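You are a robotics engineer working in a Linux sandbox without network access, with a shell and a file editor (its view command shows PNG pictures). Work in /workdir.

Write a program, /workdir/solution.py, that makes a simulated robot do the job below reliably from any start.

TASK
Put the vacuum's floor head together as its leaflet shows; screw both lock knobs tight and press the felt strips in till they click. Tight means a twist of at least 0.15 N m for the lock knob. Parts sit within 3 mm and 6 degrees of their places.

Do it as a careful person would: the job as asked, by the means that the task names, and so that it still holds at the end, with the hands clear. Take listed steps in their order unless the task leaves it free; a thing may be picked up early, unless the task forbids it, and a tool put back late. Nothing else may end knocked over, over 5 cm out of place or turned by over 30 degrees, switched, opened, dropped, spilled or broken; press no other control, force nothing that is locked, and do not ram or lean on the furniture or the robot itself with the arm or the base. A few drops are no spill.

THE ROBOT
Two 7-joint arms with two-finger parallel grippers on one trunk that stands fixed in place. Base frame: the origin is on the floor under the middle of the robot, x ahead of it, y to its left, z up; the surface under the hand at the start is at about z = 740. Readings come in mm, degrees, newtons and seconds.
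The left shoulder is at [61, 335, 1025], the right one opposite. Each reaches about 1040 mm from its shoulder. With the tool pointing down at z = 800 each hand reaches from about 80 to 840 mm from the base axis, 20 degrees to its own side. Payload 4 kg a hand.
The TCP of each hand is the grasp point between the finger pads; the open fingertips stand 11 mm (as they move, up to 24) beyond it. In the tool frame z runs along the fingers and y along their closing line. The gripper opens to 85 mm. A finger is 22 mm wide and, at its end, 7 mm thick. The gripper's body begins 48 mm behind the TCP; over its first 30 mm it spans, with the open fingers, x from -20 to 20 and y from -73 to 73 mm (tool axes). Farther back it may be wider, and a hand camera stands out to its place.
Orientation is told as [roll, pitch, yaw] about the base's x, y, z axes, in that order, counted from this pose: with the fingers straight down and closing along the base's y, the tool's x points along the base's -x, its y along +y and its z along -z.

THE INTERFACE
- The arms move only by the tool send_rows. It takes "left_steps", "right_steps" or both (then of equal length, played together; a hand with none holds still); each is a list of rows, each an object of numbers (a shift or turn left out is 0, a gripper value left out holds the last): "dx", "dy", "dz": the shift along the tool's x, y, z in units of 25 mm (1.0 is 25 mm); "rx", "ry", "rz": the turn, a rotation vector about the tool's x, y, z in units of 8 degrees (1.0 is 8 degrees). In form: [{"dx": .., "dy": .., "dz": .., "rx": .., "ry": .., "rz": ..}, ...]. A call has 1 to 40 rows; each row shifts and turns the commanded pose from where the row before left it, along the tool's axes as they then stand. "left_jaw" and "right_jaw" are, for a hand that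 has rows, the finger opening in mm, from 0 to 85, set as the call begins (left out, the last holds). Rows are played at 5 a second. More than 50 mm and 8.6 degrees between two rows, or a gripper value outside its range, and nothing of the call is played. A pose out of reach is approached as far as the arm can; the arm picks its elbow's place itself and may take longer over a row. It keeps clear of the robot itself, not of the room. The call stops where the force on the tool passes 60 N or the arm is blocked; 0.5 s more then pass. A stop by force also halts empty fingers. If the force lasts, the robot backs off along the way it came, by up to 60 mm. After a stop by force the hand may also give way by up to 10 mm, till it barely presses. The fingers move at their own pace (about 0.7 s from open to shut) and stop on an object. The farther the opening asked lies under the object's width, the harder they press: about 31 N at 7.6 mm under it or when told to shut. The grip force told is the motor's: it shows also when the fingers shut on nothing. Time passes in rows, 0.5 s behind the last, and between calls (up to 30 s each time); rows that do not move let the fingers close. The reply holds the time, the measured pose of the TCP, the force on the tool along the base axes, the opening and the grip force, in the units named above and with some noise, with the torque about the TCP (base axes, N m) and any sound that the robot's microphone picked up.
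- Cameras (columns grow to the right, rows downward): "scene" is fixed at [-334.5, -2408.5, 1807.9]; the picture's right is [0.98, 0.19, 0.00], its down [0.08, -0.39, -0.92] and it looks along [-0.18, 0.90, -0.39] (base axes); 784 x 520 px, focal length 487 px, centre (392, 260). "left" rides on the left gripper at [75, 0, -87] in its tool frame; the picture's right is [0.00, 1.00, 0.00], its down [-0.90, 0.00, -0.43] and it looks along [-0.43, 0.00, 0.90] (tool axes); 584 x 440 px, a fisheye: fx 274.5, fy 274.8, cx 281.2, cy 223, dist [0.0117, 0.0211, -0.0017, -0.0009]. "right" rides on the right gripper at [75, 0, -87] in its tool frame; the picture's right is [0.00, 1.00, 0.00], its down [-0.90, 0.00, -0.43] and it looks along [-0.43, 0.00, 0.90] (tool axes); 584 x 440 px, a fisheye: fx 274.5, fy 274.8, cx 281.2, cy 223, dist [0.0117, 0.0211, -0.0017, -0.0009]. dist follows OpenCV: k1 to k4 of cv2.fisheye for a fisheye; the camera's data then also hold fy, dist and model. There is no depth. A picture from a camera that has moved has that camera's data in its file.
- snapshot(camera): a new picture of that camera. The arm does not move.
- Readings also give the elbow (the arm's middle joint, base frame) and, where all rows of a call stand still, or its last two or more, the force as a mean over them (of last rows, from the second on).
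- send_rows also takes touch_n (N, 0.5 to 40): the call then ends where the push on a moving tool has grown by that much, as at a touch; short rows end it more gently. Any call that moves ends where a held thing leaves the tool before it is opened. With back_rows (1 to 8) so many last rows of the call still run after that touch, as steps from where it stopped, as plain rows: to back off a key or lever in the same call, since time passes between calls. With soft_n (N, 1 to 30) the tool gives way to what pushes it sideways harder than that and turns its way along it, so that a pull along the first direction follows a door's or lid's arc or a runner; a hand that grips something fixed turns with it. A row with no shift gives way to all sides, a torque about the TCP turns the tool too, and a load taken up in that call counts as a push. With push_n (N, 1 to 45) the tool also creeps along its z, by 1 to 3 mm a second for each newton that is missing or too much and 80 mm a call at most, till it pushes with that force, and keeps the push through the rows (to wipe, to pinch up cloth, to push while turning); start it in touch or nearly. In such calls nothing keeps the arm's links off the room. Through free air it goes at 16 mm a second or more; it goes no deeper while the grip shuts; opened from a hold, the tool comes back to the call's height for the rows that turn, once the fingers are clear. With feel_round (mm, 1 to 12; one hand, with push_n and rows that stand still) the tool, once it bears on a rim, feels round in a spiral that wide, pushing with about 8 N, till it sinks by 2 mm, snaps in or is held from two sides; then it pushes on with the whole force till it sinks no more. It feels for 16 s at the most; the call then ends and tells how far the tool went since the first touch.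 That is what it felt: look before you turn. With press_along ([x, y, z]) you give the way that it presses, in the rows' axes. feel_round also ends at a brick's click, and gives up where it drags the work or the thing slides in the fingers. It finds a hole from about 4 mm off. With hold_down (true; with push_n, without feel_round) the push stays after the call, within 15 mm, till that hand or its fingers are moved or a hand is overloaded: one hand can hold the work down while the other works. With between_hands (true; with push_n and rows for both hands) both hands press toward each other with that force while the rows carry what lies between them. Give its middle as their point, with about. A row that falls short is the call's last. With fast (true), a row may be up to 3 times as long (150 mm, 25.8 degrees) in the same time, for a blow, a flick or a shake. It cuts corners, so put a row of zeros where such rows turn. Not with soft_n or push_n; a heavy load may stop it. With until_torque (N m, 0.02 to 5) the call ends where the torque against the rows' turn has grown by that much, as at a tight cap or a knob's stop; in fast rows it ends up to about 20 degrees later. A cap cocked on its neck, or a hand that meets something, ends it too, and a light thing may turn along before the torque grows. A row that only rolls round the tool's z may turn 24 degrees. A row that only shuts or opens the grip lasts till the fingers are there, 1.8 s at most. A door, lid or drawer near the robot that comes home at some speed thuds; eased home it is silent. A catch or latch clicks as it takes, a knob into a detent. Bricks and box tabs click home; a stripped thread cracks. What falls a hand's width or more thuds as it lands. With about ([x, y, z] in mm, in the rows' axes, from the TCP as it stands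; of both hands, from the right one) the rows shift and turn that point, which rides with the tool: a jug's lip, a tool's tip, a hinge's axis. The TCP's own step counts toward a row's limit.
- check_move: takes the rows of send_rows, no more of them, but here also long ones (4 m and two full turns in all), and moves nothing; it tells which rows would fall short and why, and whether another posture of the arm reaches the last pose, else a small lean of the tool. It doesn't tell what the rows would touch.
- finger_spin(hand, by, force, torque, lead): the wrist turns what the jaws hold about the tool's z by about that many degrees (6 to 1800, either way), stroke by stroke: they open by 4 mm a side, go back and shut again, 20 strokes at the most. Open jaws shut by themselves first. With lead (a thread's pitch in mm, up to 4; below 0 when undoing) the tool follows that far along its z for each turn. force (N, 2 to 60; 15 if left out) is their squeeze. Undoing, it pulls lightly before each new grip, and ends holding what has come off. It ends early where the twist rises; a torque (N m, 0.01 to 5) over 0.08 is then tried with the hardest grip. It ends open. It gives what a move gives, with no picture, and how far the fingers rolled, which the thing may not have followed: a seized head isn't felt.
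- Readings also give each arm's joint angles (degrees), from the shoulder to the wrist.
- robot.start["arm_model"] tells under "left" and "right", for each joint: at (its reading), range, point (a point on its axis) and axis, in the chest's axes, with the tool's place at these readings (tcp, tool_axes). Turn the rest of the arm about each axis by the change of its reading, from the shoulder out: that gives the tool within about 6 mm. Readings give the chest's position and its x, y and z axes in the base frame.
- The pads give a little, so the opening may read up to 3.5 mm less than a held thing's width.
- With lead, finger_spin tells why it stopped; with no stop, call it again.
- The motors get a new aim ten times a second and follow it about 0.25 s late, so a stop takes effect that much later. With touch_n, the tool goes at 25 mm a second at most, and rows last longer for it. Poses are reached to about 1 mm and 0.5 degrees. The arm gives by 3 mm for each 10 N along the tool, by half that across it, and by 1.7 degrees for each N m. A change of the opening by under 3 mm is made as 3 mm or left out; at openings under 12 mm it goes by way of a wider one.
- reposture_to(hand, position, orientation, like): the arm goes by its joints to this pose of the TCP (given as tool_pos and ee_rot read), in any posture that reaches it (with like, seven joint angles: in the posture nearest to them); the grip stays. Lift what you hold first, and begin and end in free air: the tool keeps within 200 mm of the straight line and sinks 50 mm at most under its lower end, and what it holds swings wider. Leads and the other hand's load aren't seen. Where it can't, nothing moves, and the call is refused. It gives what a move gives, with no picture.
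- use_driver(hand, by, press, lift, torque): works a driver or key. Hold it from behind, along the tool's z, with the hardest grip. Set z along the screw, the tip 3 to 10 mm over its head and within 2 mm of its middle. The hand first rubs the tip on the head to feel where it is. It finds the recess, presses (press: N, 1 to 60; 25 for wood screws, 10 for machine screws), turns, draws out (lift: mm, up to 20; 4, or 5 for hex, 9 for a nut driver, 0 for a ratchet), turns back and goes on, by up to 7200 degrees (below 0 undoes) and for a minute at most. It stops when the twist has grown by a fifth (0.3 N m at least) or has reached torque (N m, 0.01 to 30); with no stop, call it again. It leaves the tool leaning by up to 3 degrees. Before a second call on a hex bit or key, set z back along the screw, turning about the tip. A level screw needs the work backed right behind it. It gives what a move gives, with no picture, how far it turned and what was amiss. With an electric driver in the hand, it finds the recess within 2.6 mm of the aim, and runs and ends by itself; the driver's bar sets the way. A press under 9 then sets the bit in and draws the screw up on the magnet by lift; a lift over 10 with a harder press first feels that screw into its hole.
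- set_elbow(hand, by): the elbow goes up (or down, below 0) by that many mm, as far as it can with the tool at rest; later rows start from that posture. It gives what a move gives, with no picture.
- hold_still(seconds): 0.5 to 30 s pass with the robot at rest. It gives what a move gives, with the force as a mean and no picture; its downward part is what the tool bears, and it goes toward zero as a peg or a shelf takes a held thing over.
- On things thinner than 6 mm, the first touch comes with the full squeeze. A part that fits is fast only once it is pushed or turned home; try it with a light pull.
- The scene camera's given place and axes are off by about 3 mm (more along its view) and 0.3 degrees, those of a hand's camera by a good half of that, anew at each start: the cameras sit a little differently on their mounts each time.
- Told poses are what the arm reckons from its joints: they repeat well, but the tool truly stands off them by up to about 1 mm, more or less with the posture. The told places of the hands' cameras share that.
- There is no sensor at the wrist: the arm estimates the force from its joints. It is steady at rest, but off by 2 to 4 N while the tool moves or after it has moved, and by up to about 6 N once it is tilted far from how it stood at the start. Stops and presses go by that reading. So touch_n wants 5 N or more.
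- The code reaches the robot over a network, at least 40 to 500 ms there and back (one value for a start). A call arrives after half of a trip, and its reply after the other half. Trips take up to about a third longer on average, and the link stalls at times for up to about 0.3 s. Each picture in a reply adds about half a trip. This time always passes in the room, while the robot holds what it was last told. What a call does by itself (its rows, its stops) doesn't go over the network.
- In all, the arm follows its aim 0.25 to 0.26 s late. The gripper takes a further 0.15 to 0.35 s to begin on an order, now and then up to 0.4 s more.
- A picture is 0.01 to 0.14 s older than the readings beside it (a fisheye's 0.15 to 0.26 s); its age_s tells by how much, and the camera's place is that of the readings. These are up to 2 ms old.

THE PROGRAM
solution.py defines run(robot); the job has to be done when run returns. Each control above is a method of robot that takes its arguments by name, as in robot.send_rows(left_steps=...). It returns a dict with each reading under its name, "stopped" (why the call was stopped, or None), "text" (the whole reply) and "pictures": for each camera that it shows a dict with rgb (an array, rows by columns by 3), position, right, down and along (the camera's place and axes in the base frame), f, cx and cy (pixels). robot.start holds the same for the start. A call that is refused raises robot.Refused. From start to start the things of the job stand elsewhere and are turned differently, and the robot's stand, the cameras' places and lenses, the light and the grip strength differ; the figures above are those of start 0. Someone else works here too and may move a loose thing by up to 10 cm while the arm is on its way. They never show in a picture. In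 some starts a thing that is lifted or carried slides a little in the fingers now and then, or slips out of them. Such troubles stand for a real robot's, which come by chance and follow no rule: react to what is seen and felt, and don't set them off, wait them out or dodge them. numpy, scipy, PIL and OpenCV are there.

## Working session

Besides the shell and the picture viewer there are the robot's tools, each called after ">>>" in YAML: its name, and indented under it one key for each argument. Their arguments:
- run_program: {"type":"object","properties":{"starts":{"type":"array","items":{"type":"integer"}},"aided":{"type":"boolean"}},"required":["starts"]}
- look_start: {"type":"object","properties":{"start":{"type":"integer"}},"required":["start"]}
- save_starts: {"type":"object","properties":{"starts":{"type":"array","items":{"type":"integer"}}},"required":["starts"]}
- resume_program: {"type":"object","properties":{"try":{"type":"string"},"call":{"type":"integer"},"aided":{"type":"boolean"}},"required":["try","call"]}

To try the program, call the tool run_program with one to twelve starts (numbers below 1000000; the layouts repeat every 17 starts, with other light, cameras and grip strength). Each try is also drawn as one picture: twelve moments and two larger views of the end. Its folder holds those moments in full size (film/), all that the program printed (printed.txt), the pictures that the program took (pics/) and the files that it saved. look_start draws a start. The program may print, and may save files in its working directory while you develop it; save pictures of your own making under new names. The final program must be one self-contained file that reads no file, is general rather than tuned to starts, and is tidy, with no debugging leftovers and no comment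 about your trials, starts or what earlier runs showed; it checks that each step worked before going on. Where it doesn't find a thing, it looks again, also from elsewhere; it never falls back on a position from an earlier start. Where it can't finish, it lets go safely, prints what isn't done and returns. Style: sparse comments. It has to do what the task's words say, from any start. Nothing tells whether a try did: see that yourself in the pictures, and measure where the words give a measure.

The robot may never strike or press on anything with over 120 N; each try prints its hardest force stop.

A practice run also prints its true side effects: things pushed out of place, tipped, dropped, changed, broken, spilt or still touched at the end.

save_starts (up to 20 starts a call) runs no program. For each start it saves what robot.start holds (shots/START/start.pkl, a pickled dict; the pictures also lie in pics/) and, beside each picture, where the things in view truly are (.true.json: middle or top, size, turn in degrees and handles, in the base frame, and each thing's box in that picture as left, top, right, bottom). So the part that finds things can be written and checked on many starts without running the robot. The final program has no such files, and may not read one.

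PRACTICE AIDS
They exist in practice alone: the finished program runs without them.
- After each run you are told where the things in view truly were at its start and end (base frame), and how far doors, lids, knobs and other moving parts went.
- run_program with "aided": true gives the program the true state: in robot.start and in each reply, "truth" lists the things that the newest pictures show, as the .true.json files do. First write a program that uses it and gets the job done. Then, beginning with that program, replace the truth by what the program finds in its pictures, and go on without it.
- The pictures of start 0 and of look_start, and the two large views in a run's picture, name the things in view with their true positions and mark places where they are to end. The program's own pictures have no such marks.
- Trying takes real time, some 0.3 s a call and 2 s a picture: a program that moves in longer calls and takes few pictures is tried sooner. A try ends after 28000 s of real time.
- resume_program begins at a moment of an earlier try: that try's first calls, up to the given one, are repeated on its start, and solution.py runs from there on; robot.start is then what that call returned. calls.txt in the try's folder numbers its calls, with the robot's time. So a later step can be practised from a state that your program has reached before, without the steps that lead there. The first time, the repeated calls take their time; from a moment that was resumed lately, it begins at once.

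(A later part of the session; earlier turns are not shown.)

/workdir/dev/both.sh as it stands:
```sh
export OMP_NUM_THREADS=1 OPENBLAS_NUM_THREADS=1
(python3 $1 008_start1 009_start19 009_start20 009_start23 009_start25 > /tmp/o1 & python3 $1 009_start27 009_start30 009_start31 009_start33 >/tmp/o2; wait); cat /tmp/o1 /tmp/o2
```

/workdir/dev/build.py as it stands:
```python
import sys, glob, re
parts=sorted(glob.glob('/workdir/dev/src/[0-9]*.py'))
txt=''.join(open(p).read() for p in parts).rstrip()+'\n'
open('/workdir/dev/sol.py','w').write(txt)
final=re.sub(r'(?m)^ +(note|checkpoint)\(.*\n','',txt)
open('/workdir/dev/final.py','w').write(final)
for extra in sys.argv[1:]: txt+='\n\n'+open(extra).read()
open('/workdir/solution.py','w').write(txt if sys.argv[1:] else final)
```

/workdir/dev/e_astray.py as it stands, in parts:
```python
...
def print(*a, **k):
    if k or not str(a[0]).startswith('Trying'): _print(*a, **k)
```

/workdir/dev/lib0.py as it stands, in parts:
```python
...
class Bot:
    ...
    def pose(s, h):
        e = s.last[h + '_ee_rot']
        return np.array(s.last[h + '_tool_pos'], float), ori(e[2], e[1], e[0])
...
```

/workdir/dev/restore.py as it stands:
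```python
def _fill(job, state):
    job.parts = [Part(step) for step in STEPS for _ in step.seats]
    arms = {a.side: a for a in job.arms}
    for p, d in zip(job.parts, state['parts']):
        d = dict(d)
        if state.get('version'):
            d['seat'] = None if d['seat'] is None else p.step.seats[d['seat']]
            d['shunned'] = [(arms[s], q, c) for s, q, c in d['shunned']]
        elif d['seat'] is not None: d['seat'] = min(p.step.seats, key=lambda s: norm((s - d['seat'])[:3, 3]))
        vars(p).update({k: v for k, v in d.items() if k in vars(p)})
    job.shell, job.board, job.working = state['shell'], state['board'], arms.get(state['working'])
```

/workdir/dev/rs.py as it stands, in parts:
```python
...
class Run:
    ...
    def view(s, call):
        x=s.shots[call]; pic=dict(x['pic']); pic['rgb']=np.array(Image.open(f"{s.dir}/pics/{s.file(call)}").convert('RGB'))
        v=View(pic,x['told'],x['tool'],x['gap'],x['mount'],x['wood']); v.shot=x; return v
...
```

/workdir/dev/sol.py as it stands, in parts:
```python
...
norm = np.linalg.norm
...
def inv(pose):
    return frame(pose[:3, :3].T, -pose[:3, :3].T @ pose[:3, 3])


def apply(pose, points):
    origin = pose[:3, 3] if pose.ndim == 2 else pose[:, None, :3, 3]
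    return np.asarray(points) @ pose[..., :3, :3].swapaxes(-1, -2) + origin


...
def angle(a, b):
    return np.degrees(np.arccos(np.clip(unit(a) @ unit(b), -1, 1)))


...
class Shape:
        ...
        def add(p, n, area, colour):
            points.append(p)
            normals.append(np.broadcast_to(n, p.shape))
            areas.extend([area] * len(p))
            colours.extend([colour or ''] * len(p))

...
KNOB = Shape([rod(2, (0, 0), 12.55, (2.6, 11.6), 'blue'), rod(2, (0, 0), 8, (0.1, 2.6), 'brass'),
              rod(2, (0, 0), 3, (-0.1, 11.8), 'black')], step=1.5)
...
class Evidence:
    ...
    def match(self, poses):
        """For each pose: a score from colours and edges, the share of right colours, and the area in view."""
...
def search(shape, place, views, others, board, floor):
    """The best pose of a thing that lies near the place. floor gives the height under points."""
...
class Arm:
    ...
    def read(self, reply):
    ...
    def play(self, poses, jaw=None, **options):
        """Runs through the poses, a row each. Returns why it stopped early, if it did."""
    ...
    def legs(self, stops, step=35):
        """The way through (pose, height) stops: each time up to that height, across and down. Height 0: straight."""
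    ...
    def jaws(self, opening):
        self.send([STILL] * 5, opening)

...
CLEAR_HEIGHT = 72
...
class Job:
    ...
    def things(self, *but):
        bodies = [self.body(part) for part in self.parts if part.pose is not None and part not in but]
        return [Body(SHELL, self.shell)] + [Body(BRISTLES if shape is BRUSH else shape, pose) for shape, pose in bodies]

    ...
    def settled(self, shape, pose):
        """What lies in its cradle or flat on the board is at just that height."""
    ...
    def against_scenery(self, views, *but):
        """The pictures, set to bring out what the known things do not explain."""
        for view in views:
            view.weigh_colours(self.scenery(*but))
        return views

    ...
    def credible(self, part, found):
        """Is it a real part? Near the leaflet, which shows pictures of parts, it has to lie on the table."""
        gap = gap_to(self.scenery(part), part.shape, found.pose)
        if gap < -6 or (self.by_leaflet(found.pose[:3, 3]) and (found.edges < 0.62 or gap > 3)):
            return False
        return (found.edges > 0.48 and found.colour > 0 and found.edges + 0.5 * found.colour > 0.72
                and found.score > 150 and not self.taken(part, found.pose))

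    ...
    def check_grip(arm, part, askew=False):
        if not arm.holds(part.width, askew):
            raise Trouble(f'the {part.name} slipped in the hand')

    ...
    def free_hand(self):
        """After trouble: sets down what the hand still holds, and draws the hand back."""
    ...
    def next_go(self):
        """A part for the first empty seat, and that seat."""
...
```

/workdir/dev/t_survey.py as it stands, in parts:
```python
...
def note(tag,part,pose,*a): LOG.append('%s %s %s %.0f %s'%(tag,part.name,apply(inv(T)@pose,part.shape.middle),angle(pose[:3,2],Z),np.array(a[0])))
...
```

```bash
cd /workdir/dev; cat t_mc.py; cat astray.py; cat lg.sh; cat t_state.py; cat mkresume.py
```

```text
from t_state import *
import glob
def settle(job,part,pose,rng):
    shape=BRISTLES if part.shape is BRUSH else part.shape
    bodies=job.things(part)+[Body(BOARD,job.board),Body(TABLE,job.board)]
    pts=np.vstack([shape.edge_points[::max(1,len(shape.edge_points)//120)],shape.skin[::max(1,len(shape.skin)//150)]])
    c=apply(pose,shape.middle)
    near=[]
    for s,p in bodies:
        cl=apply(inv(p),c); keep=[so for so in s.solids if norm(np.maximum(np.maximum(so.lo-cl,cl-so.hi),0)[:2])<shape.radius+35]
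        if keep:
            t=Shape.__new__(Shape); lo,hi=np.array([k.lo for k in keep]),np.array([k.hi for k in keep]); t.middles,t.halves=(lo+hi)/2,(hi-lo)/2
            ax=np.array([k.axis for k in keep]); t.rods=ax>=0; t.across=(np.arange(3)!=ax[:,None])&t.rods[:,None]
            sp=apply(p,s.surface); near.append((t,inv(p),sp[norm((sp-c)[:,:2],axis=1)<shape.radius+35]))
    def free(P):
        w=apply(P,pts); m=apply(P,shape.middle)
        for t,b,sp in near:
            if t.distance(apply(b,w)).min()<0: return False
            q=sp[norm(sp-m,axis=1)<shape.radius]
            if len(q) and shape.distance(apply(inv(P),q)).min()<-0.3: return False
        return True
    while free(shift(z=-2)@pose): pose=shift(z=-2)@pose
    for k in range(900):
        s=3*0.1**(k/900)*rng.uniform(.2,1); v=rng.standard_normal(6)*s*np.r_[.7,.7,.5,[60/shape.radius]*3]; v[2]=-abs(v[2])
        m=shift(*apply(pose,shape.middle)); P=m@twist(v)@inv(m)@pose
        if free(P): pose=P
    return pose
def trial(path,where,seed):
    rng=np.random.default_rng(seed); job=restore(path); part,seat=job.next_go()
    xy=(rng.uniform(-70,120),rng.uniform(-130,130)) if where=='shell' else (rng.uniform(-190,170),rng.choice([-1,1])*rng.uniform(100,440))
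    if where=='seat': xy=seat[:2,3]+rng.normal(0,15,2)
    R=Rotation.random(random_state=seed).as_matrix() if not part.shape.large else turn(Z,rng.uniform(0,360))[:3,:3]
    pose=job.shell@frame(R,(*xy,100))@shift(*-part.shape.middle)
    part.pose=upright(part.shape,settle(job,part,pose,rng)); first=part.pose; out=[]; t0=time.time()
    for k in range(5):
        try: plan,direct=job.plan(part,seat)
        except Trouble: out.append('NONE'); break
        out.append('%s%.0f/%.0f:%.0f'%('D' if direct else 's' if plan.hold.square else 'p',plan.hold.width,tilt(plan.pick),angle(plan.target[:3,2],Z)))
        if direct: break
        P=plan.target
        if part.shape in (FELT,BLOCK,MOTOR,THROAT): P=swing(P[:3,:3]@top_side(P),Z)@P
        if not part.shape.large: P=put_at(part.shape,shift(*apply(plan.target,part.shape.middle)[:2],job.board[2,3]-2)[None],P)[0]
        part.pose=upright(part.shape,P)
    print(part.name,where,seed,apply(inv(job.shell)@first,part.shape.middle).round(),first[2,:3].round(1),' '.join(out),'%.0fs'%(time.time()-t0),flush=True)
if __name__=='__main__':
    n=int(sys.argv[2])
    for call in sys.argv[3:]:
        for seed in range(n): trial('/workdir/runs/014_start56/state_%s.pkl'%call,sys.argv[1],seed)
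import sys,re,glob,collections
for f in sorted(glob.glob(f'/workdir/runs/{sys.argv[1]}*/log.txt')):
    print('==',f.split('/')[-2]); eps=[]
    for l in open(f):
        if ' ASTRAY ' in l: eps.append([l])
        elif eps: eps[-1].append(l)
    for e in eps:
        m=re.match(r'#(\d+) t(\d+) ASTRAY (\w+ \w+) (.*)',e[0]); tr=collections.Counter(); plans=[]; where=''
        for l in e[1:]:
            if 'TROUBLE' in l and 'practice' not in l: tr[re.sub(r'.*TROUBLE ','',l.strip()).replace(m[3],'~').replace('the ','')[:34]]+=1
            if 'GIVEN UP' in l: tr['GIVEN UP '+l.split('GIVEN UP')[1].strip().replace(m[3],'')]+=1
            if ' plan '+m[3] in l: plans.append('D' if ' True ' in l else 's')
        print(m[1],m[3],m[4],''.join(plans),'; '.join(f'{k} x{v}' if v>1 else k for k,v in tr.items()))
#!/bin/bash
# lg.sh run from to [width]
grep -v "candidate\|still in\|true in hand" /workdir/runs/$1/log.txt | awk -v a=$2 -v b=$3 '{n=substr($1,2)+0} n>=a && n<=b' | sed 's/ dyaw/ dy/; s/true\[/T[/; s/stopped in row \([0-9]*\).*/STOP\1/; s/  */ /g; s/\[ /[/g; s/ \]/]/g; s/ tilt 0\/0//; s/^\(#[0-9]*\) t[0-9]*/\1/' | cut -c1-${4:-150}
from ds import *
sol.note=lambda *a: None
exec(open('/workdir/dev/restore.py').read())
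def blank(n):
    class R: start=pickle.load(open(f'/workdir/shots/{n}/start.pkl','rb'))
    job=Job(R)
    for a in job.arms: a.can_follow=a.in_reach=lambda stops: True; a.park=lambda: None
    return job
def restore(path):
    job=blank(int(path.split('start')[1].split('/')[0])%17); _fill(job,pickle.load(open(path,'rb')))
    return job
def show(job,p,seat):
    t0=time.time()
    try: plan,direct=job.plan(p,seat)
    except Trouble as e: print(p.name,apply(inv(job.shell),p.pose[:3,3]),e,'%.1fs'%(time.time()-t0)); return
    print(p.name,apply(inv(job.shell),p.pose[:3,3]),'up %.0f'%angle(p.pose[:3,2],Z),direct,plan.arm.side,'w',plan.hold.width,'cost %.1f open %.1f tilts %.0f %.0f -> up %.0f'%(plan.hold.cost,plan.opening,tilt(plan.pick),tilt(plan.target@plan.hold.tool),angle(plan.target[:3,2],Z)),apply(inv(job.shell),plan.target[:3,3]),'%.1fs'%(time.time()-t0))
    return plan,direct
if __name__=='__main__':
  for path in sys.argv[1:]:
    job=restore('/workdir/runs/'+path); part,seat=job.next_go(); print(path)
    for p in job.parts:
        if p.step is part.step and p.seat is None and p.pose is not None: show(job,p,seat)
import sys, base64
# usage: mkresume.py state.pkl body.py  -> builds solution.py that restores the job and calls _go(job)
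state=base64.b64encode(open(sys.argv[1],'rb').read()).decode()
open('/tmp/e_resume.py','w').write(open('/workdir/dev/restore.py').read()+'''
import base64 as _b64
_STATE = _pk.loads(_b64.b64decode(%r))
def _restore(robot):
    job = Job.__new__(Job); _S.job = job; job.arms = []
    for d in _STATE['arms']:
        a = Arm.__new__(Arm); a.__dict__.update(d); a.robot = robot; job.arms.append(a)
    _fill(job, _STATE)
    r = robot.hold_still(seconds=0.5)
    for a in job.arms: a.read(r)
    return job
def _main(robot): _go(_restore(robot))
def _go(job):
    try:
        if _STATE['upset']: job.free_hand()
        job.assemble()
    except (Trouble, Failure) as reason: print('Stopped', reason)
    job.finish()
'''%state+(open(sys.argv[2]).read() if len(sys.argv)>2 else ''))
import subprocess; subprocess.run(['python3','/workdir/dev/build.py','/workdir/dev/e_log.py','/tmp/e_resume.py'])
```

```bash
cd /workdir/dev; cat > t_knob2.py <<'E'
from rs import *
import re
for run in sys.argv[1:]:
    r=Run(run); L=open(r.dir+'/log.txt').read().split('\n'); cs=sorted(r.shots); n=0
    for l in L:
        m=re.match(r'#(\d+) t\d+ (refined|searched) lock knob @\[([^\]]*)\]',l)
        if not m: continue
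        c=int(m[1]); ks=[k for k in cs if k<=c][-(2 if m[2]=='refined' else 3):]
        job=r.job(ks[-1]); place=np.array(m[3].split(),float)
        ts=[t for k in ks for t in r.shots[k]['truth'] if t['name']=='lock knob']
        if not ts: continue
        t=min(ts,key=lambda t:norm(place-t['centre']))
        if norm(place-t['centre'])>25: continue
        part=min([p for p in job.parts if p.name=='lock knob' and p.seat is None],key=lambda p: 50 if p.pose is None else norm(p.pose[:3,3]-place))
        vs=job.against_scenery([r.view(k) for k in ks],part)
        f=search(KNOB,np.array(t['centre'],float)+(2,-2,1),vs,job.things(part),job.board,job.floor)
        P=job.settled(KNOB,f.pose)
        print(run[-2:],c,m[2],len(vs),'err',apply(f.pose,KNOB.middle)-t['centre'],'settled dz %.1f'%(P-f.pose)[2,3],'tilt %.0f/%s'%(angle(f.pose[:3,2],Z),t['tilt']),np.array(f[1:]),job.credible(part,f),flush=True)
        n+=1
        if n>9: break
E
export OMP_NUM_THREADS=1 OPENBLAS_NUM_THREADS=1; sleep 200; cat /tmp/bash_jobs.1000/ec8a4c42cd11/rc; tail -n 12 /tmp/o1 /tmp/o2 | cut -c1-150; timeout 300 python3 t_knob2.py 023_start69 023_start74
```

```text
==> /tmp/o1 <==
69 1536 front roller 3 views [   2. -152.    8.] seen 3 [1] OK 6s
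69 1638 front roller 3 views [-42.  34.  17.] seen 3 [1] OK 7s
69 1699 front roller 3 views [-48.  14.  14.] seen 3 [1] OK 7s
69 1909 lock knob 3 views [  38. -171.    4.] seen 3 [0, 106, 55] OK 36s
69 1995 lock knob 12 views [  38. -171.    4.] seen 6 [0] OK 28s
69 2059 lock knob 3 views [  38. -171.    4.] seen 3 [0, 53, 73] OK 21s
69 2145 lock knob 12 views [  38. -171.    4.] seen 6 [0, 206] OK 27s
69 2209 lock knob 3 views [  38. -171.    4.] seen 3 [0, 309, 80] OK 28s
69 2297 lock knob 12 views [  38. -171.    4.] seen 7 [0] OK 28s
69 2388 lock knob 3 views [18. 81. 52.] seen 3 [2] OK 8s
69 2529 felt strip 3 views [-55.  51.  48.] seen 3 [1] OK 9s
69 2672 felt strip 3 views [22. 81. 52.] seen 3 [3] OK 9s

==> /tmp/o2 <==
74 847 bearing block 12 views [-29. 143.  14.] seen 6 [1, 246, 444] OK 48s
74 910 bearing block 3 views [-29. 143.  14.] seen 3 [195] MISS 5s
74 997 bearing block 12 views [-29. 143.  14.] seen 7 [368, 235, 243] MISS 58s
74 1061 bearing block 3 views [-29. 143.  14.] seen 3 [366, 243, 263] MISS 42s
74 1149 bearing block 12 views [-29. 143.  14.] seen 6 [1, 438, 246] OK 49s
74 1278 rear wheel 3 views [ 112. -139.   11.] seen 3 [1] OK 8s
74 1416 rear wheel 3 views [107.  88.  13.] seen 3 [129, 0, 0] MISS 41s
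74 1472 rear wheel 3 views [107.  88.  13.] seen 3 [0, 141, 212] OK 53s
74 1557 rear wheel 12 views [107.  88.  13.] seen 5 [1, 85, 100] OK 50s
74 1678 front roller 3 views [-586. -267. -741.] seen 0 [1040, 1045, 1123] MISS 10s
74 1766 front roller 12 views [-586. -267. -741.] seen 0 [] MISS 18s
74 1829 front roller 3 views [-586. -267. -741.] seen 0 [1034, 1036] MISS 6s
69 1877 refined 2 err [-0.53 -0.06 -0.05] settled dz 0.0 tilt 0/0 [   0.72    0.86 4080.34] True
69 1921 searched 3 err [-0.14 -0.12 -0.46] settled dz 0.4 tilt 180/180 [   0.48    0.81 6900.15] True
69 2007 searched 3 err [ 0.14 -0.22 -0.01] settled dz -0.0 tilt 180/180 [   0.51    0.78 6979.01] True
69 2095 searched 3 err [ 0.1  -0.17 -0.37] settled dz 0.3 tilt 180/180 [   0.39    0.76 6404.37] True
69 2195 searched 3 err [ 0.11 -0.19 -0.07] settled dz 0.0 tilt 180/180 [   0.52    0.81 7094.67] True
69 2333 searched 3 err [-0.13 -0.14 -0.22] settled dz 0.2 tilt 180/180 [   0.51    0.8  7010.93] True
69 2356 refined 2 err [-1.48  0.53 -0.1 ] settled dz 0.1 tilt 0/0 [   0.79    0.76 4656.2 ] True
69 2400 searched 3 err [-0.82 -0.94 -0.67] settled dz 0.0 tilt 13/12 [   0.83    0.67 6780.68] True
69 2416 refined 2 err [-0.99 -0.49 -0.75] settled dz 0.0 tilt 12/12 [   0.83    0.73 5037.67] True
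69 2420 searched 3 err [-0.91 -0.65 -0.49] settled dz 0.0 tilt 12/12 [   0.85    0.69 7350.5 ] True
74 2367 refined 2 err [-0.04 -0.5  -0.02] settled dz 0.2 tilt 0/0 [   0.79    0.87 4522.58] True
74 2412 searched 3 err [0.07 0.01 0.72] settled dz -1.1 tilt 0/0 [   0.84    0.84 6323.33] True
74 2428 refined 2 err [-0.14 -0.21  0.31] settled dz -0.9 tilt 0/0 [   0.83    0.82 4566.83] True
74 2476 refined 2 err [-0.22 -0.45  0.24] settled dz -0.1 tilt 0/0 [   0.77    0.87 4401.01] True
74 2520 searched 3 err [-0.32 -0.32 -0.04] settled dz 0.2 tilt 180/180 [   0.62    0.8  7223.46] True
74 2536 refined 2 err [-0.26 -0.26  0.93] settled dz -0.8 tilt 180/180 [   0.52    0.83 4761.12] True
74 2540 searched 3 err [-0.36 -0.21  0.53] settled dz -0.4 tilt 180/180 [   0.57    0.81 7419.02] True
74 2564 searched 3 err [-0.43 -0.26  0.38] settled dz -0.2 tilt 180/180 [   0.59    0.81 7421.94] True
74 2639 searched 3 err [-0.55 -0.29  0.63] settled dz -0.5 tilt 180/180 [   0.57    0.81 7204.85] True
74 2691 searched 3 err [-0.03 -0.76  0.51] settled dz -0.8 tilt 180/180 [   0.68    0.83 8448.9 ] Truecat: /tmp/bash_jobs.1000/ec8a4c42cd11/rc: No such file or directory
```

```bash
cd /workdir/dev; export OMP_NUM_THREADS=1 OPENBLAS_NUM_THREADS=1; (bash both.sh t_survey.py > /tmp/survey.txt 2>&1 &) ; python3 astray.py 023
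```

```text
== 023_start68
133 suction throat -10 -118 ssD 
351 brush motor 34 -60 sD 
493 idler gear -8 -104 ssD 
668 bearing block -31 -123 sDD 
804 bearing block -76 17 ssDD right hand did not get there: stop; brush roll is no longer where it w
1110 rear wheel 69 -87 D no grip reaches ~ x3; ~ was not found x2; GIVEN UP 
1544 rear wheel 68 16 sDsD left hand did not get there: stopp
1789 front roller -61 -114 D no grip reaches ~ x7; GIVEN UP 
1996 front roller -47 74 sssD ~ was not gripped well x2
2296 lock knob -59 -96 DD 
2403 lock knob 50 -58 D left hand did not get there: stopp
2661 felt strip 14 76 DD ~ did not click
== 023_start69
173 suction throat 25 -80 sD 
318 brush motor 3 -92 sD 
455 idler gear 11 -83  no grip reaches ~ x7; GIVEN UP 
662 bearing block -4 -108 sD no grip reaches ~ x7; GIVEN UP 
907 bearing block -43 100 ssssss ~ was not gripped well x4; ~ is no longer where it was x2; GIVEN UP 
1199 rear wheel 62 -95 DD 
1365 rear wheel 72 -7 D 
1522 front roller -58 -123 DD 
1624 front roller -57 24 s ~ slipped in hand; no grip reaches ~ x6; GIVEN UP 
1895 lock knob 29 -127 D ~ was not found x3; GIVEN UP 
2374 lock knob 14 79 sD 
2515 felt strip -48 49 DsD 
2658 felt strip 20 82 DDD ~ was not gripped well x2
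== 023_start70
132 suction throat 9 -62 sD 
268 brush motor 23 -99 D 
369 idler gear 6 -124  no grip reaches ~ x7; GIVEN UP 
735 bearing block -21 -121 ssDD 
913 bearing block -20 110 ssD 
1125 rear wheel 85 -57 ssDDD right hand did not get there: stop
1376 rear wheel 44 -48 sssDDD left hand did not get there: stopp; ~ is no longer where it was x3
1722 front roller -29 -72 sDD 
1903 front roller -44 38  no grip reaches ~ x7; GIVEN UP 
2152 lock knob 6 -130 D ~ was not found x2; no grip reaches ~ x2; GIVEN UP 
2729 felt strip 71 48 sDD 
2888 felt strip -12 95 D 
== 023_start74
172 suction throat 27 -66 D 
270 brush motor 22 -130 D 
369 idler gear 8 -109  no grip reaches ~ x7; GIVEN UP 
575 bearing block -20 -97 ssDD 
745 bearing block -34 136  ~ was not found x3; GIVEN UP 
1264 rear wheel 73 -83 sDD 
1401 rear wheel 74 29 sD 
1664 front roller -68 -117 D ~ was not found x3; GIVEN UP 
2123 front roller -53 44 s no grip reaches ~ x6; ~ was not gripped well; GIVEN UP 
2385 lock knob -11 -101 DD 
2494 lock knob 48 129 DDDDDDD ~ did not get tight x7; GIVEN UP 
3122 felt strip -25 81 DssD 
3300 felt strip 27 135 ssssssD ~ was not gripped well x3
```

```bash
cd /workdir/dev; bash lg.sh 023_start69 907 1130 170 | grep -v "^#[0-9]* shell\|check\|review" | head -90
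```

```text
#907 ASTRAY bearing block -43 100
#907 TROUBLE practice
#907 ==== UPSET bearing block real 2394
#921 hunt at bearing block @[553.9 163.8 743.5] y0.0 err[-2.06 -2.2 -7.03] dy -80.0 tilt 0/58 T[556, 166, 768]
#933 searched bearing block @[541.6 168.7 759.8] y79.9 err[0.27 0.04 0.83] dy -0.1 tilt 59/58 T[556, 166, 768] (0.34 0.67 5419.60)
#941 ==== GO bearing block real 2453
#949 refined bearing block @[541.4 169. 759.5] y79.7 err[0.13 0.3 0.55] dy -0.3 tilt 59/58 T[556, 166, 768] (0.33 0.70 3495.47)
#953 searched bearing block @[541.5 168.8 759.8] y79.7 err[0.2 0.13 0.81] dy -0.3 tilt 59/58 T[556, 166, 768] (0.37 0.66 5359.05)
#954 plan bearing block False left 23.43 29.43 5.30 10.00 10.00 58.92 [477.73 272.14 757.2]
#958 before grip bearing block @[541.5 168.7 759.8] y79.8 err[0.25 0. 0.76] dy -0.2 tilt 59/58 T[556, 166, 768] 0.43 0.73 2015.46 [0.15 0.77]
#964 at grip [0.03 0.16 -0.5 0.17 0.06 -0.09] None
#965 gripped 0.00 25.00 [-0.56 2.65 3.28 -0.22 -0.24 0.47]
#965 TROUBLE the bearing block was not gripped well
#965 ==== UPSET bearing block real 2546
#975 ==== GO bearing block real 2563
#983 refined bearing block @[530.2 168. 755.9] y91.3 err[0.09 5.43 -1.63] dy -0.7 tilt 53/63 T[544, 164, 768] (0.24 0.31 473.95)
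#987 searched bearing block @[528.2 163.1 760.1] y-88.4 err[-0.28 -0.57 0.01] dy -0.4 tilt 63/63 T[544, 164, 768] (0.37 0.62 5552.88)
#988 plan bearing block False left 18.40 24.40 4.66 22.00 22.00 63.10 [476.89 269.14 757.43]
#992 before grip bearing block @[528.3 163.3 759.9] y-88.2 err[-0.17 -0.31 -0.15] dy -0.2 tilt 63/63 T[544, 164, 768] -0.23 0.72 1782.98 [0.32 0.74]
#992 TROUBLE the bearing block is no longer where it was
#992 ==== UPSET bearing block real 2645
#1002 ==== GO bearing block real 2658
#1010 refined bearing block @[528.2 163.1 759.9] y-87.3 err[-0.29 -0.3 -0.11] dy 0.7 tilt 63/63 T[544, 164, 768] (0.22 0.67 3320.93)
#1014 searched bearing block @[528.2 163. 759.8] y-87.7 err[-0.32 -0.42 -0.19] dy 0.3 tilt 63/63 T[544, 164, 768] (0.35 0.63 5481.50)
#1015 plan bearing block False left 18.35 24.35 4.61 22.00 22.00 62.83 [478.07 263.67 757.39]
#1019 before grip bearing block @[528.3 162.5 759.7] y-88.1 err[-0.2 -0.91 -0.34] dy -0.1 tilt 63/63 T[544, 164, 768] -0.19 0.65 1791.36 [0.52 0.99]
#1025 at grip [-1.04 -0.13 -0.57 0.04 -0.02 -0.08] None
#1026 stop STOP3
#1026 gripped 0.00 20.80 [0.53 -0.08 6.28 0.34 0.17 -0.14]
#1026 TROUBLE the bearing block was not gripped well
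#1026 ==== UPSET bearing block real 2760
#1036 ==== GO bearing block real 2774
#1044 refined bearing block @[526.8 167.7 759.8] y-87.0 err[0.21 0.46 -0.18] dy 0.0 tilt 62/63 T[542, 168, 768] (0.16 0.76 2637.40)
#1048 searched bearing block @[526.7 167.5 759.7] y-87.3 err[0.15 0.25 -0.23] dy -0.3 tilt 63/63 T[542, 168, 768] (0.31 0.71 4761.54)
#1049 plan bearing block False left 16.98 26.98 5.61 22.00 22.00 62.57 [476.98 268.75 757.38]
#1053 before grip bearing block @[526.7 167.3 759.8] y-87.0 err[0.15 -0. -0.15] dy -0.0 tilt 63/63 T[542, 168, 768] -0.07 0.71 1991.59 [0.26 0.99]
#1059 at grip [0.27 0.25 0.91 -0.03 -0.2 -0.25] None
#1060 gripped 0.00 24.80 [-0.91 -0.18 6.1 -0.27 -0.31 0.03]
#1060 TROUBLE the bearing block was not gripped well
#1060 ==== UPSET bearing block real 2872
#1070 ==== GO bearing block real 2888
#1078 refined bearing block @[525.8 168.5 760.] y-87.0 err[-0.65 0.23 -0.08] dy -0.0 tilt 63/63 T[542, 169, 768] (0.18 0.74 2545.29)
#1082 searched bearing block @[525.8 168.5 759.9] y-87.1 err[-0.69 0.18 -0.13] dy -0.1 tilt 63/63 T[542, 169, 768] (0.30 0.67 4368.23)
#1083 plan bearing block False left 16.98 26.98 5.58 22.00 22.00 62.97 [478.1 263.54 757.47]
#1087 before grip bearing block @[525.7 167.9 760.2] y-86.9 err[-0.73 -0.31 0.02] dy 0.1 tilt 63/63 T[542, 169, 768] -0.01 0.75 1141.48 [0.51 0.33]
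#1093 at grip [0.36 0.17 0.42 0.08 -0.32 0.36] None
#1094 gripped 0.00 24.80 [1.1 -0.03 6. 0.31 -0.53 -0.2]
#1094 TROUBLE the bearing block was not gripped well
#1094 ==== UPSET bearing block real 2986
#1104 ==== GO bearing block real 3002
#1112 refined bearing block @[524.9 168.6 760.] y-86.6 err[-0.59 0.41 -0.06] dy 0.4 tilt 63/63 T[541, 169, 768] (0.17 0.76 2598.08)
#1116 searched bearing block @[524.8 168.5 759.9] y-86.7 err[-0.67 0.33 -0.19] dy 0.3 tilt 63/63 T[541, 169, 768] (0.26 0.67 4383.87)
#1117 plan bearing block False left 18.29 21.79 4.62 22.00 22.00 62.96 [476.92 268.71 757.47]
#1121 before grip bearing block @[524.8 168.4 759.9] y-86.6 err[-0.68 0.24 -0.12] dy 0.4 tilt 63/63 T[541, 169, 768] -0.22 0.73 1971.66 [0.11 0.29]
#1121 TROUBLE the bearing block is no longer where it was
#1121 ==== UPSET bearing block real 3099
```

```bash
cd /workdir/dev; bash lg.sh 023_start74 3300 3700 170 | grep -v "^#[0-9]* shell\|check\|review" | head -80
```

```text
#3300 ASTRAY felt strip 27 135
#3300 TROUBLE practice
#3300 ==== UPSET felt strip real 8942
#3314 hunt at felt strip @[425.3 161.8 762.6] y0.0 err[-41.73 -33.21 3.22] dy 13.0 tilt 0/159 T[467, 195, 764]
#3326 searched felt strip @[466.9 195.9 768.7] y168.4 err[-0.14 -0.75 0.31] dy 1.4 tilt 159/159 T[467, 195, 764] (0.71 0.82 7013.20)
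#3334 ==== GO felt strip real 8994
#3342 refined felt strip @[466.4 196. 768.7] y168.9 err[-0.44 -0.68 0.36] dy 1.9 tilt 159/159 T[467, 195, 764] (0.70 0.85 5738.63)
#3346 searched felt strip @[466.5 196. 769.1] y169.5 err[-0.25 -0.7 0.78] dy 2.5 tilt 158/159 T[467, 195, 764] (0.67 0.81 7529.00)
#3347 plan felt strip False left 59.70 83.70 1.23 37.57 25.00 110.00 [505.26 323.98 759.61]
#3351 before grip felt strip @[466.9 195.8 769.1] y169.9 err[0.07 -0.86 0.79] dy 2.9 tilt 158/159 T[467, 195, 764] 0.45 0.86 2093.61 [0.36 0.72]
#3357 at grip [0.06 0.58 -0.03 -0.19 -0.01 -0.08] None
#3358 gripped 51.50 0.00 [0.28 -0.05 -0.1 -0.19 -0.01 -0.08]
#3358 TROUBLE the felt strip was not gripped well
#3358 ==== UPSET felt strip real 9056
#3368 ==== GO felt strip real 9067
#3376 refined felt strip @[461.5 204.7 766.8] y178.1 err[-0.25 -0.62 0.34] dy 1.1 tilt 163/163 T[462, 204, 762] (0.71 0.83 5436.20)
#3380 searched felt strip @[461.6 204.8 767.1] y178.7 err[-0.03 -0.51 0.65] dy 1.7 tilt 162/163 T[462, 204, 762] (0.69 0.79 7644.13)
#3381 plan felt strip False left 59.70 83.70 1.22 24.96 40.00 110.00 [505.26 323.98 759.61]
#3385 before grip felt strip @[462. 204.6 767.2] y178.8 err[0.3 -0.81 0.75] dy 1.8 tilt 162/163 T[462, 204, 762] 0.61 0.80 2413.20 [0.46 0.51]
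#3391 at grip [-0.81 0.16 0.3 0.15 -0.08 0.1] None
#3392 stop STOP5
#3392 gripped 51.50 0.10 [-0.11 -0.14 2.82 0.05 -0.08 0.1]
#3392 TROUBLE the felt strip was not gripped well
#3392 ==== UPSET felt strip real 9133
#3402 ==== GO felt strip real 9145
#3410 refined felt strip @[459.7 209.3 765.8] y-179.9 err[-0.05 -0.94 0.27] dy 1.1 tilt 165/165 T[460, 209, 761] (0.73 0.83 5485.73)
#3414 searched felt strip @[459.9 209.3 766.4] y-179.5 err[0.27 -0.91 0.95] dy 1.5 tilt 164/165 T[460, 209, 761] (0.72 0.81 7948.74)
#3415 plan felt strip False left 59.70 83.70 1.22 24.80 40.00 110.00 [505.26 323.98 759.61]
#3419 before grip felt strip @[459.9 209.3 766.4] y-179.2 err[0.28 -0.93 0.91] dy 1.8 tilt 164/165 T[460, 209, 761] 0.51 0.80 2394.86 [0.05 0.6]
#3425 at grip [0.33 0.68 0.18 -0.02 0.04 0.13] None
#3426 stop STOP5
#3426 gripped 52.10 0.30 [0.03 -2.58 3.53 0.58 -0.4 -0.38]
#3426 TROUBLE the felt strip was not gripped well
#3426 ==== UPSET felt strip real 9210
#3436 ==== GO felt strip real 9222
#3444 refined felt strip @[459.3 211.5 765.4] y-179.6 err[-0.82 -0.69 -0.09] dy -0.6 tilt 165/165 T[460, 211, 761] (0.81 0.79 5578.17)
#3448 searched felt strip @[459.5 211.5 766.4] y-177.9 err[-0.03 -0.7 0.87] dy 1.1 tilt 164/165 T[460, 211, 761] (0.72 0.79 7909.27)
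#3449 plan felt strip False left 12.60 36.60 0.65 0.00 0.00 164.46 [464.42 258.49 769.12]
#3453 before grip felt strip @[459.7 211.4 766.4] y-178.5 err[0.11 -0.79 0.89] dy 0.5 tilt 165/165 T[460, 211, 761] 0.79 0.77 1662.28 [0.16 0.52]
#3459 at grip [0.11 -0.27 -0.23 0.25 0.03 -0.28] None
#3460 gripped 12.00 28.60 [0.01 -0.26 -0.23 0.15 0.03 -0.28]
#3462 in hand felt strip @[459.1 211.4 766.2] y-179.5 err[-0.47 -0.82 0.68] dy 1.5 tilt 165/166 T[460, 211, 761] [-0.18 -0.24 0.] 0.74
#3470 set down -1.85 STOP16
#3472 ==== GO felt strip real 9308
#3480 refined felt strip @[465.2 259.5 762.9] y160.1 err[1.24 0.12 4.31] dy -0.9 tilt 173/180 T[464, 260, 754] (0.78 0.78 5489.47)
#3484 searched felt strip @[464.2 259.4 759.1] y161.0 err[0.25 -0.57 0.41] dy -0.0 tilt 180/180 T[464, 260, 754] (0.77 0.84 8714.66)
#3485 plan felt strip False left 59.70 83.70 1.59 29.92 40.00 110.00 [505.26 323.98 759.61]
#3489 before grip felt strip @[464. 259.6 758.5] y161.1 err[-0.02 -0.38 -0.15] dy 0.1 tilt 180/180 T[464, 260, 754] 0.45 0.99 2178.43 [0.33 0.13]
#3495 at grip [0.09 0.48 -0.26 -0.05 0.05 0.07] None
#3496 gripped 59.90 22.80 [0.11 0.39 -0.16 -0.05 0.05 0.07]
#3498 in hand felt strip @[463.7 259.2 758.5] y-18.9 err[-0.27 -0.81 -0.16] dy 0.1 tilt 179/180 T[464, 260, 754] [0.29 -0.17 0.] 0.91
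#3506 set down -0.57 STOP14
#3508 ==== GO felt strip real 9388
#3516 refined felt strip @[505.5 326.1 756.5] y-100.2 err[0.64 0.66 0.44] dy 0.8 tilt 104/90 T[504, 321, 755] (0.38 0.68 4218.69)
#3520 searched felt strip @[505.2 324.9 755.3] y-112.5 err[0.32 -0.66 0.25] dy -11.5 tilt 90/90 T[504, 321, 755] (0.43 0.90 7115.79)
#3521 plan felt strip False left 59.70 83.70 1.60 30.04 40.00 20.00 [504.77 321.24 752.5]
#3525 before grip felt strip @[505.3 324.9 755.7] y64.6 err[0.4 -0.62 0.76] dy -14.4 tilt 90/90 T[504, 321, 755] 0.40 0.87 1985.29 [0.74 0.45]
#3531 at grip [0.47 -0.27 0.21 0.18 0.29 0.35] None
#3532 gripped 59.90 22.90 [0.63 -0.17 0.46 0.33 0.29 0.26]
#3534 in hand felt strip @[504.9 324.6 755.7] y-134.5 err[0.06 -1.01 0.76] dy -33.5 tilt 90/90 T[504, 321, 755] [0.38 -0.37 -0.] 0.87
#3542 set down 0.28 STOP13
#3544 ==== GO felt strip real 9448
#3552 refined felt strip @[504.9 322.5 749.5] y80.4 err[0.75 -0.59 -0.01] dy 0.4 tilt 14/0 T[504, 322, 754] (0.74 0.71 5062.23)
#3556 searched felt strip @[504.4 321.1 748.5] y80.4 err[0.4 -0.89 -0.82] dy 0.4 T[504, 322, 754] (0.74 0.77 8860.06)
#3557 plan felt strip True left 11.70 35.70 0.32 0.06 0.00 0.00 [466.09 69.53 794.7]
#3561 before grip felt strip @[504.4 321.1 749.2] y80.4 err[0.4 -0.91 -0.11] dy 0.4 T[504, 322, 754] 0.90 0.95 1443.48 [0.02 0.17]
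#3567 at grip [-0.24 -0.01 0.82 0.07 -0.17 0.06] None
#3568 gripped 12.00 23.40 [-0.16 -0.12 0.82 -0.33 -0.07 0.06]
#3570 in hand felt strip @[504. 320.6 749.] y-99.5 err[0.01 -0.46 -0.36] dy 0.5 tilt 1/0 T[504, 321, 754] [-0. -0.33 -0.] 0.87
#3575 in hand felt strip @[465.3 69.2 813.9] y178.4 err[0.26 -0.83 0.51] dy 0.4 tilt 0/1 T[465, 70, 818] [0.02 -0.03 -0.14 0.02 0.02 0.04] 0.84 0.84
#3580 down (0 0) 1.76 [0.08 0.04]
#3590 reply send_rows ['heard: snap']
#3590 pressed 0.98 -0.82 True
#3604 END real 9538
```

```bash
cd /workdir/dev; cat > e_astray2.py <<'E'
# practice only: lets each part go once somewhere on its way, to try out finding and fetching it
MOST_GOES = 14
_carry, _astray = Job.carry, set()
def _astray_carry(self, arm, part, goal):
    if id(part) in _astray: return _carry(self, arm, part, goal)
    _astray.add(id(part)); rng = np.random.default_rng(int(abs(self.board[0, 3]) * 1000) + len(_astray))
    if part.shape.large and rng.uniform() < 0.4: return _carry(self, arm, part, goal)
    hang = max((tool[2, 3] - apply(tool @ part.held, part.shape.surface)[:, 2].min()) for tool in (arm.aim, goal))
    poses = sum(arm.legs([(goal, max(self.height, self.shell[2, 3] + CLEAR_HEIGHT + hang))], 25), [])
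    def off(p):
        x, y, _ = apply(inv(self.shell) @ p @ part.held, part.shape.middle)
        return not (-75 < x < 125 and abs(y) < 135)
    ks = [k for k in range(1, len(poses)) if off(poses[k])] or [1]
    k = ks[rng.integers(len(ks))]
    arm.play(poses[:k]); note('ASTRAY', part.name, *apply(inv(self.shell) @ arm.pose @ part.held, part.shape.middle).round().astype(int))
    arm.play(poses[k:] + [goal], arm.gap + 10); arm.jaws(max(0, part.width - 8))
    self.check_grip(arm, part, askew=True)
Job.carry = _astray_carry
_assemble = Job.assemble
def _go_on(self):
    while True:
        try: return _assemble(self)
        except Failure:
            part, seat = self.next_go(); note('GIVEN UP', part.name); print('GIVEN UP', part.name)
            if part.shape.large: raise
            part.step.seats[:] = [s for s in part.step.seats if s is not seat]
            part.step = part.step._replace(seats=[])
            self.free_hand()
Job.assemble = _go_on
_print = print
def print(*a, **k):
    if k or not str(a[0]).startswith('Trying'): _print(*a, **k)
E
sleep 240; cat /tmp/survey.txt
```

```text
(no output)
```

```bash
sleep 200; cat /tmp/survey.txt; cat /tmp/o1 /tmp/o2 | cut -c1-160
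```

```text
009_start27 shell [-2.22 -0.65  0.31  0.    0.   -0.12] 2.9s
  101.9s 22 candidates
009_start30 shell [ 0.28  1.83 -1.92  0.    0.    0.26] 1.6s
  119.8s 26 candidates
009_start31 shell [ 0.84  0.19 -1.02  0.    0.    0.02] 1.6s
  109.0s 23 candidates
009_start33 shell [ 1.97  2.13  0.36  0.    0.   -0.  ] 3.4s
  94.3s 19 candidates
```

```bash
cd /workdir/dev; sleep 60; cat /tmp/survey.txt; python3 build.py e_log.py e_astray2.py; python3 -m py_compile ../solution.py
```

```text
008_start1 shell [ 0.53  0.4  -4.36  0.    0.   -0.03] 2.9s
  94.8s 21 candidates
009_start19 shell [-1.14  2.63  3.66  0.    0.    0.01] 1.6s
  99.0s 22 candidates
009_start20 shell [ 0.21 -0.11  1.06  0.    0.   -0.06] 1.6s
  108.6s 23 candidates
009_start23 shell [-1.62  1.02  1.74  0.    0.    0.05] 1.8s
  99.7s 20 candidates
  BAD felt strip [-176.  381.   -5.] 90 [ 3.4 90.  90. ]
      candidate felt strip [-98.08 222.9    3.51] 0 [   0.65    0.88 3004.66]
      candidate felt strip [  34.4  -290.84    3.93] 180 [   0.25    0.37 -139.59]
      candidate felt strip [-177.9   381.9    -7.63] 90 [   0.2     0.83 1881.24]
      candidate felt strip [-177.72  381.85   -7.23] 90 [   0.2     0.82 1888.23]
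      candidate felt strip [-180.    223.36   -4.46] 90 [  -0.1     0.64 -352.51]
      candidate felt strip [214.33 165.62  -5.53] 180 [  0.44   0.43 587.75]
      candidate felt strip [206.22  69.91  -5.11] 143 [   0.66    0.51 1336.18]
009_start25 shell [-1.41  1.48  2.54  0.    0.    0.21] 1.8s
  103.5s 20 candidates
009_start27 shell [-2.22 -0.65  0.31  0.    0.   -0.12] 2.9s
  101.9s 22 candidates
009_start30 shell [ 0.28  1.83 -1.92  0.    0.    0.26] 1.6s
  119.8s 26 candidates
009_start31 shell [ 0.84  0.19 -1.02  0.    0.    0.02] 1.6s
  109.0s 23 candidates
009_start33 shell [ 1.97  2.13  0.36  0.    0.   -0.  ] 3.4s
  94.3s 19 candidates
```

>>> run_program:
  starts: [200,201,202,203]
  aided: true

```text
start 200: the program ran to its end; ended at 3818 s after 1846 calls; force stops 0; side effects: none; picture: runs/024_start200/film.png
truly, at the start (base frame, mm): bearing block middle [342.0, -117.0, 766.0], turned -28.0 degrees; front roller middle [382.0, -135.0, 769.0], turned -90.0 degrees; rear wheel middle [462.0, -135.0, 776.0], turned -90.0 degrees; bearing block middle [413.0, 195.0, 766.0], turned -16.0 degrees; front roller middle [382.0, -200.0, 769.0], turned -90.0 degrees; rear wheel middle [462.0, -200.0, 776.0], turned -90.0 degrees; brush motor middle [441.0, -355.0, 759.0], turned -71.0 degrees; idler gear middle [382.0, -270.0, 769.0], turned -90.0 degrees; brush roll middle [617.0, -218.0, 773.0], turned -90.0 degrees; suction throat middle [686.0, -250.0, 764.0], turned 113.0 degrees; sole plate middle [551.0, 338.0, 769.0], turned -90.0 degrees; lock knob middle [321.0, 205.0, 746.0], turned -140.0 degrees; felt strip middle [500.0, 377.0, 754.0], turned -88.0 degrees; lock knob middle [540.0, -290.0, 755.0], turned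 86.0 degrees; felt strip middle [393.0, 384.0, 754.0], turned 113.0 degrees; floor head shell middle [540.0, 60.0, 778.0], turned -90.0 degrees
truly, at the end (base frame, mm): front roller middle [451.0, 131.0, 788.0], turned 91.0 degrees; rear wheel middle [591.0, 99.0, 786.0], turned -90.0 degrees; bearing block middle [483.0, 171.0, 772.0], turned -90.0 degrees; front roller middle [451.0, -9.0, 788.0], turned 91.0 degrees; rear wheel middle [591.0, 23.0, 786.0], turned 90.0 degrees; brush roll middle [483.0, 62.0, 778.0], turned -90.0 degrees; suction throat middle [534.0, 61.0, 772.0], turned -90.0 degrees; sole plate middle [529.0, 61.0, 797.0], turned -90.0 degrees; lock knob middle [549.0, 161.0, 801.0], turned 44.0 degrees; felt strip middle [519.0, 3.0, 800.0], turned -91.0 degrees; lock knob middle [550.0, -39.0, 801.0], turned -60.0 degrees; felt strip middle [519.0, 119.0, 800.0], turned -90.0 degrees; new impeller middle [589.0, -720.0, 752.0], turned -90.0 degrees

start 201: the program ran to its end; ended at 5034 s after 2314 calls; force stops 0; side effects: none; picture: runs/024_start201/film.png
truly, at the start (base frame, mm): bearing block middle [399.0, 111.0, 766.0], turned -63.0 degrees; front roller middle [382.0, -85.0, 769.0], turned -90.0 degrees; rear wheel middle [462.0, -85.0, 776.0], turned -90.0 degrees; bearing block middle [352.0, 349.0, 766.0], turned -13.0 degrees; front roller middle [382.0, -150.0, 769.0], turned -90.0 degrees; rear wheel middle [462.0, -150.0, 776.0], turned -90.0 degrees; brush motor middle [327.0, -303.0, 755.0], turned 137.0 degrees; idler gear middle [382.0, -220.0, 769.0], turned -90.0 degrees; brush roll middle [617.0, -168.0, 773.0], turned -90.0 degrees; suction throat middle [532.0, -243.0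, 766.0], turned 145.0 degrees; sole plate middle [551.0, 388.0, 769.0], turned -90.0 degrees; lock knob middle [333.0, 270.0, 752.0], turned -121.0 degrees; felt strip middle [609.0, 311.0, 754.0], turned -125.0 degrees; lock knob middle [333.0, -218.0, 752.0], turned 23.0 degrees; felt strip middle [420.0, 486.0, 754.0], turned 68.0 degrees; floor head shell middle [540.0, 110.0, 778.0], turned -90.0 degrees
truly, at the end (base frame, mm): rear wheel middle [589.0, 148.0, 786.0], turned -90.0 degrees; front roller middle [449.0, 41.0, 788.0], turned -90.0 degrees; rear wheel middle [589.0, 73.0, 786.0], turned -90.0 degrees; brush roll middle [481.0, 111.0, 778.0], turned -90.0 degrees; suction throat middle [532.0, 110.0, 772.0], turned -90.0 degrees; sole plate middle [527.0, 110.0, 797.0], turned -90.0 degrees; lock knob middle [548.0, 210.0, 801.0], turned 90.0 degrees; felt strip middle [516.0, 52.0, 800.0], turned -90.0 degrees; lock knob middle [547.0, 10.0, 801.0], turned 61.0 degrees; felt strip middle [535.0, 358.0, 754.0], turned 30.0 degrees; new impeller middle [589.0, -670.0, 752.0], turned -90.0 degrees
GIVEN UP felt strip

start 202: the program ran to its end; ended at 5258 s after 2342 calls; force stops 0; side effects: none; picture: runs/024_start202/film.png
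truly, at the start (base frame, mm): bearing block middle [421.0, 376.0, 766.0], turned 171.0 degrees; front roller middle [382.0, -135.0, 769.0], turned -90.0 degrees; rear wheel middle [462.0, -135.0, 776.0], turned -90.0 degrees; bearing block middle [373.0, -9.0, 766.0], turned -72.0 degrees; front roller middle [382.0, -200.0, 769.0], turned -90.0 degrees; rear wheel middle [462.0, -200.0, 776.0], turned -90.0 degrees; brush motor middle [360.0, -367.0, 754.0], turned -16.0 degrees; idler gear middle [382.0, -270.0, 769.0], turned -90.0 degrees; brush roll middle [617.0, -218.0, 773.0], turned -90.0 degrees; suction throat middle [395.0, 153.0, 766.0], turned -157.0 degrees; sole plate middle [551.0, 338.0, 769.0], turned -90.0 degrees; lock knob middle [332.0, 40.0, 751.0], turned 16.0 degrees; felt strip middle [380.0, 430.0, 754.0], turned 125.0 degrees; lock knob middle [330.0, -119.0, 748.0], turned 166.0 degrees; felt strip middle [427.0, 256.0, 754.0], turned -57.0 degrees; floor head shell middle [540.0, 60.0, 778.0], turned -90.0 degrees
truly, at the end (base frame, mm): front roller middle [450.0, 129.0, 788.0], turned -91.0 degrees; rear wheel middle [589.0, 97.0, 786.0], turned -90.0 degrees; front roller middle [449.0, -11.0, 788.0], turned -90.0 degrees; rear wheel middle [590.0, 21.0, 786.0], turned 90.0 degrees; brush roll middle [482.0, 61.0, 778.0], turned -90.0 degrees; suction throat middle [533.0, 59.0, 772.0], turned -90.0 degrees; sole plate middle [527.0, 58.0, 797.0], turned -90.0 degrees; lock knob middle [375.0, 10.0, 755.0], turned 33.0 degrees; felt strip middle [517.0, 116.0, 800.0], turned 90.0 degrees; lock knob middle [547.0, -41.0, 801.0], turned 72.0 degrees; felt strip middle [517.0, 0.0, 800.0], turned -90.0 degrees; new impeller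 middle [589.0, -720.0, 752.0], turned -90.0 degrees
GIVEN UP lock knob

start 203: the program ran to its end; ended at 4138 s after 2132 calls; force stops 0; side effects: none; picture: runs/024_start203/film.png
truly, at the start (base frame, mm): bearing block middle [288.0, -96.0, 766.0], turned 101.0 degrees; front roller middle [282.0, -135.0, 769.0], turned -90.0 degrees; rear wheel middle [362.0, -135.0, 776.0], turned -90.0 degrees; bearing block middle [273.0, 28.0, 766.0], turned 104.0 degrees; front roller middle [282.0, -200.0, 769.0], turned -90.0 degrees; rear wheel middle [362.0, -200.0, 776.0], turned -90.0 degrees; brush motor middle [344.0, -246.0, 759.0], turned 10.0 degrees; idler gear middle [282.0, -270.0, 769.0], turned -90.0 degrees; brush roll middle [517.0, -218.0, 773.0], turned -90.0 degrees; suction throat middle [447.0, -221.0, 766.0], turned 163.0 degrees; sole plate middle [451.0, 338.0, 769.0], turned -90.0 degrees; lock knob middle [243.0, -93.0, 755.0], turned 1.0 degrees; felt strip middle [218.0, 181.0, 746.0], turned -68.0 degrees; lock knob middle [233.0, -349.0, 751.0], turned 135.0 degrees; felt strip middle [333.0, 446.0, 754.0], turned -60.0 degrees; floor head shell middle [440.0, 60.0, 778.0], turned -90.0 degrees
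truly, at the end (base frame, mm): front roller middle [362.0, 150.0, 788.0], turned -101.0 degrees; rear wheel middle [493.0, 92.0, 786.0], turned -101.0 degrees; bearing block middle [401.0, 183.0, 772.0], turned 79.0 degrees; front roller middle [336.0, 12.0, 788.0], turned -101.0 degrees; rear wheel middle [479.0, 18.0, 786.0], turned -101.0 degrees; brush roll middle [380.0, 75.0, 778.0], turned -101.0 degrees; sole plate middle [425.0, 67.0, 797.0], turned -101.0 degrees; lock knob middle [464.0, 161.0, 801.0], turned -54.0 degrees; felt strip middle [404.0, 12.0, 800.0], turned -100.0 degrees; lock knob middle [426.0, -35.0, 801.0], turned 148.0 degrees; felt strip middle [426.0, 126.0, 800.0], turned -101.0 degrees; new impeller middle [489.0, -720.0, 752.0], turned -90.0 degrees
```

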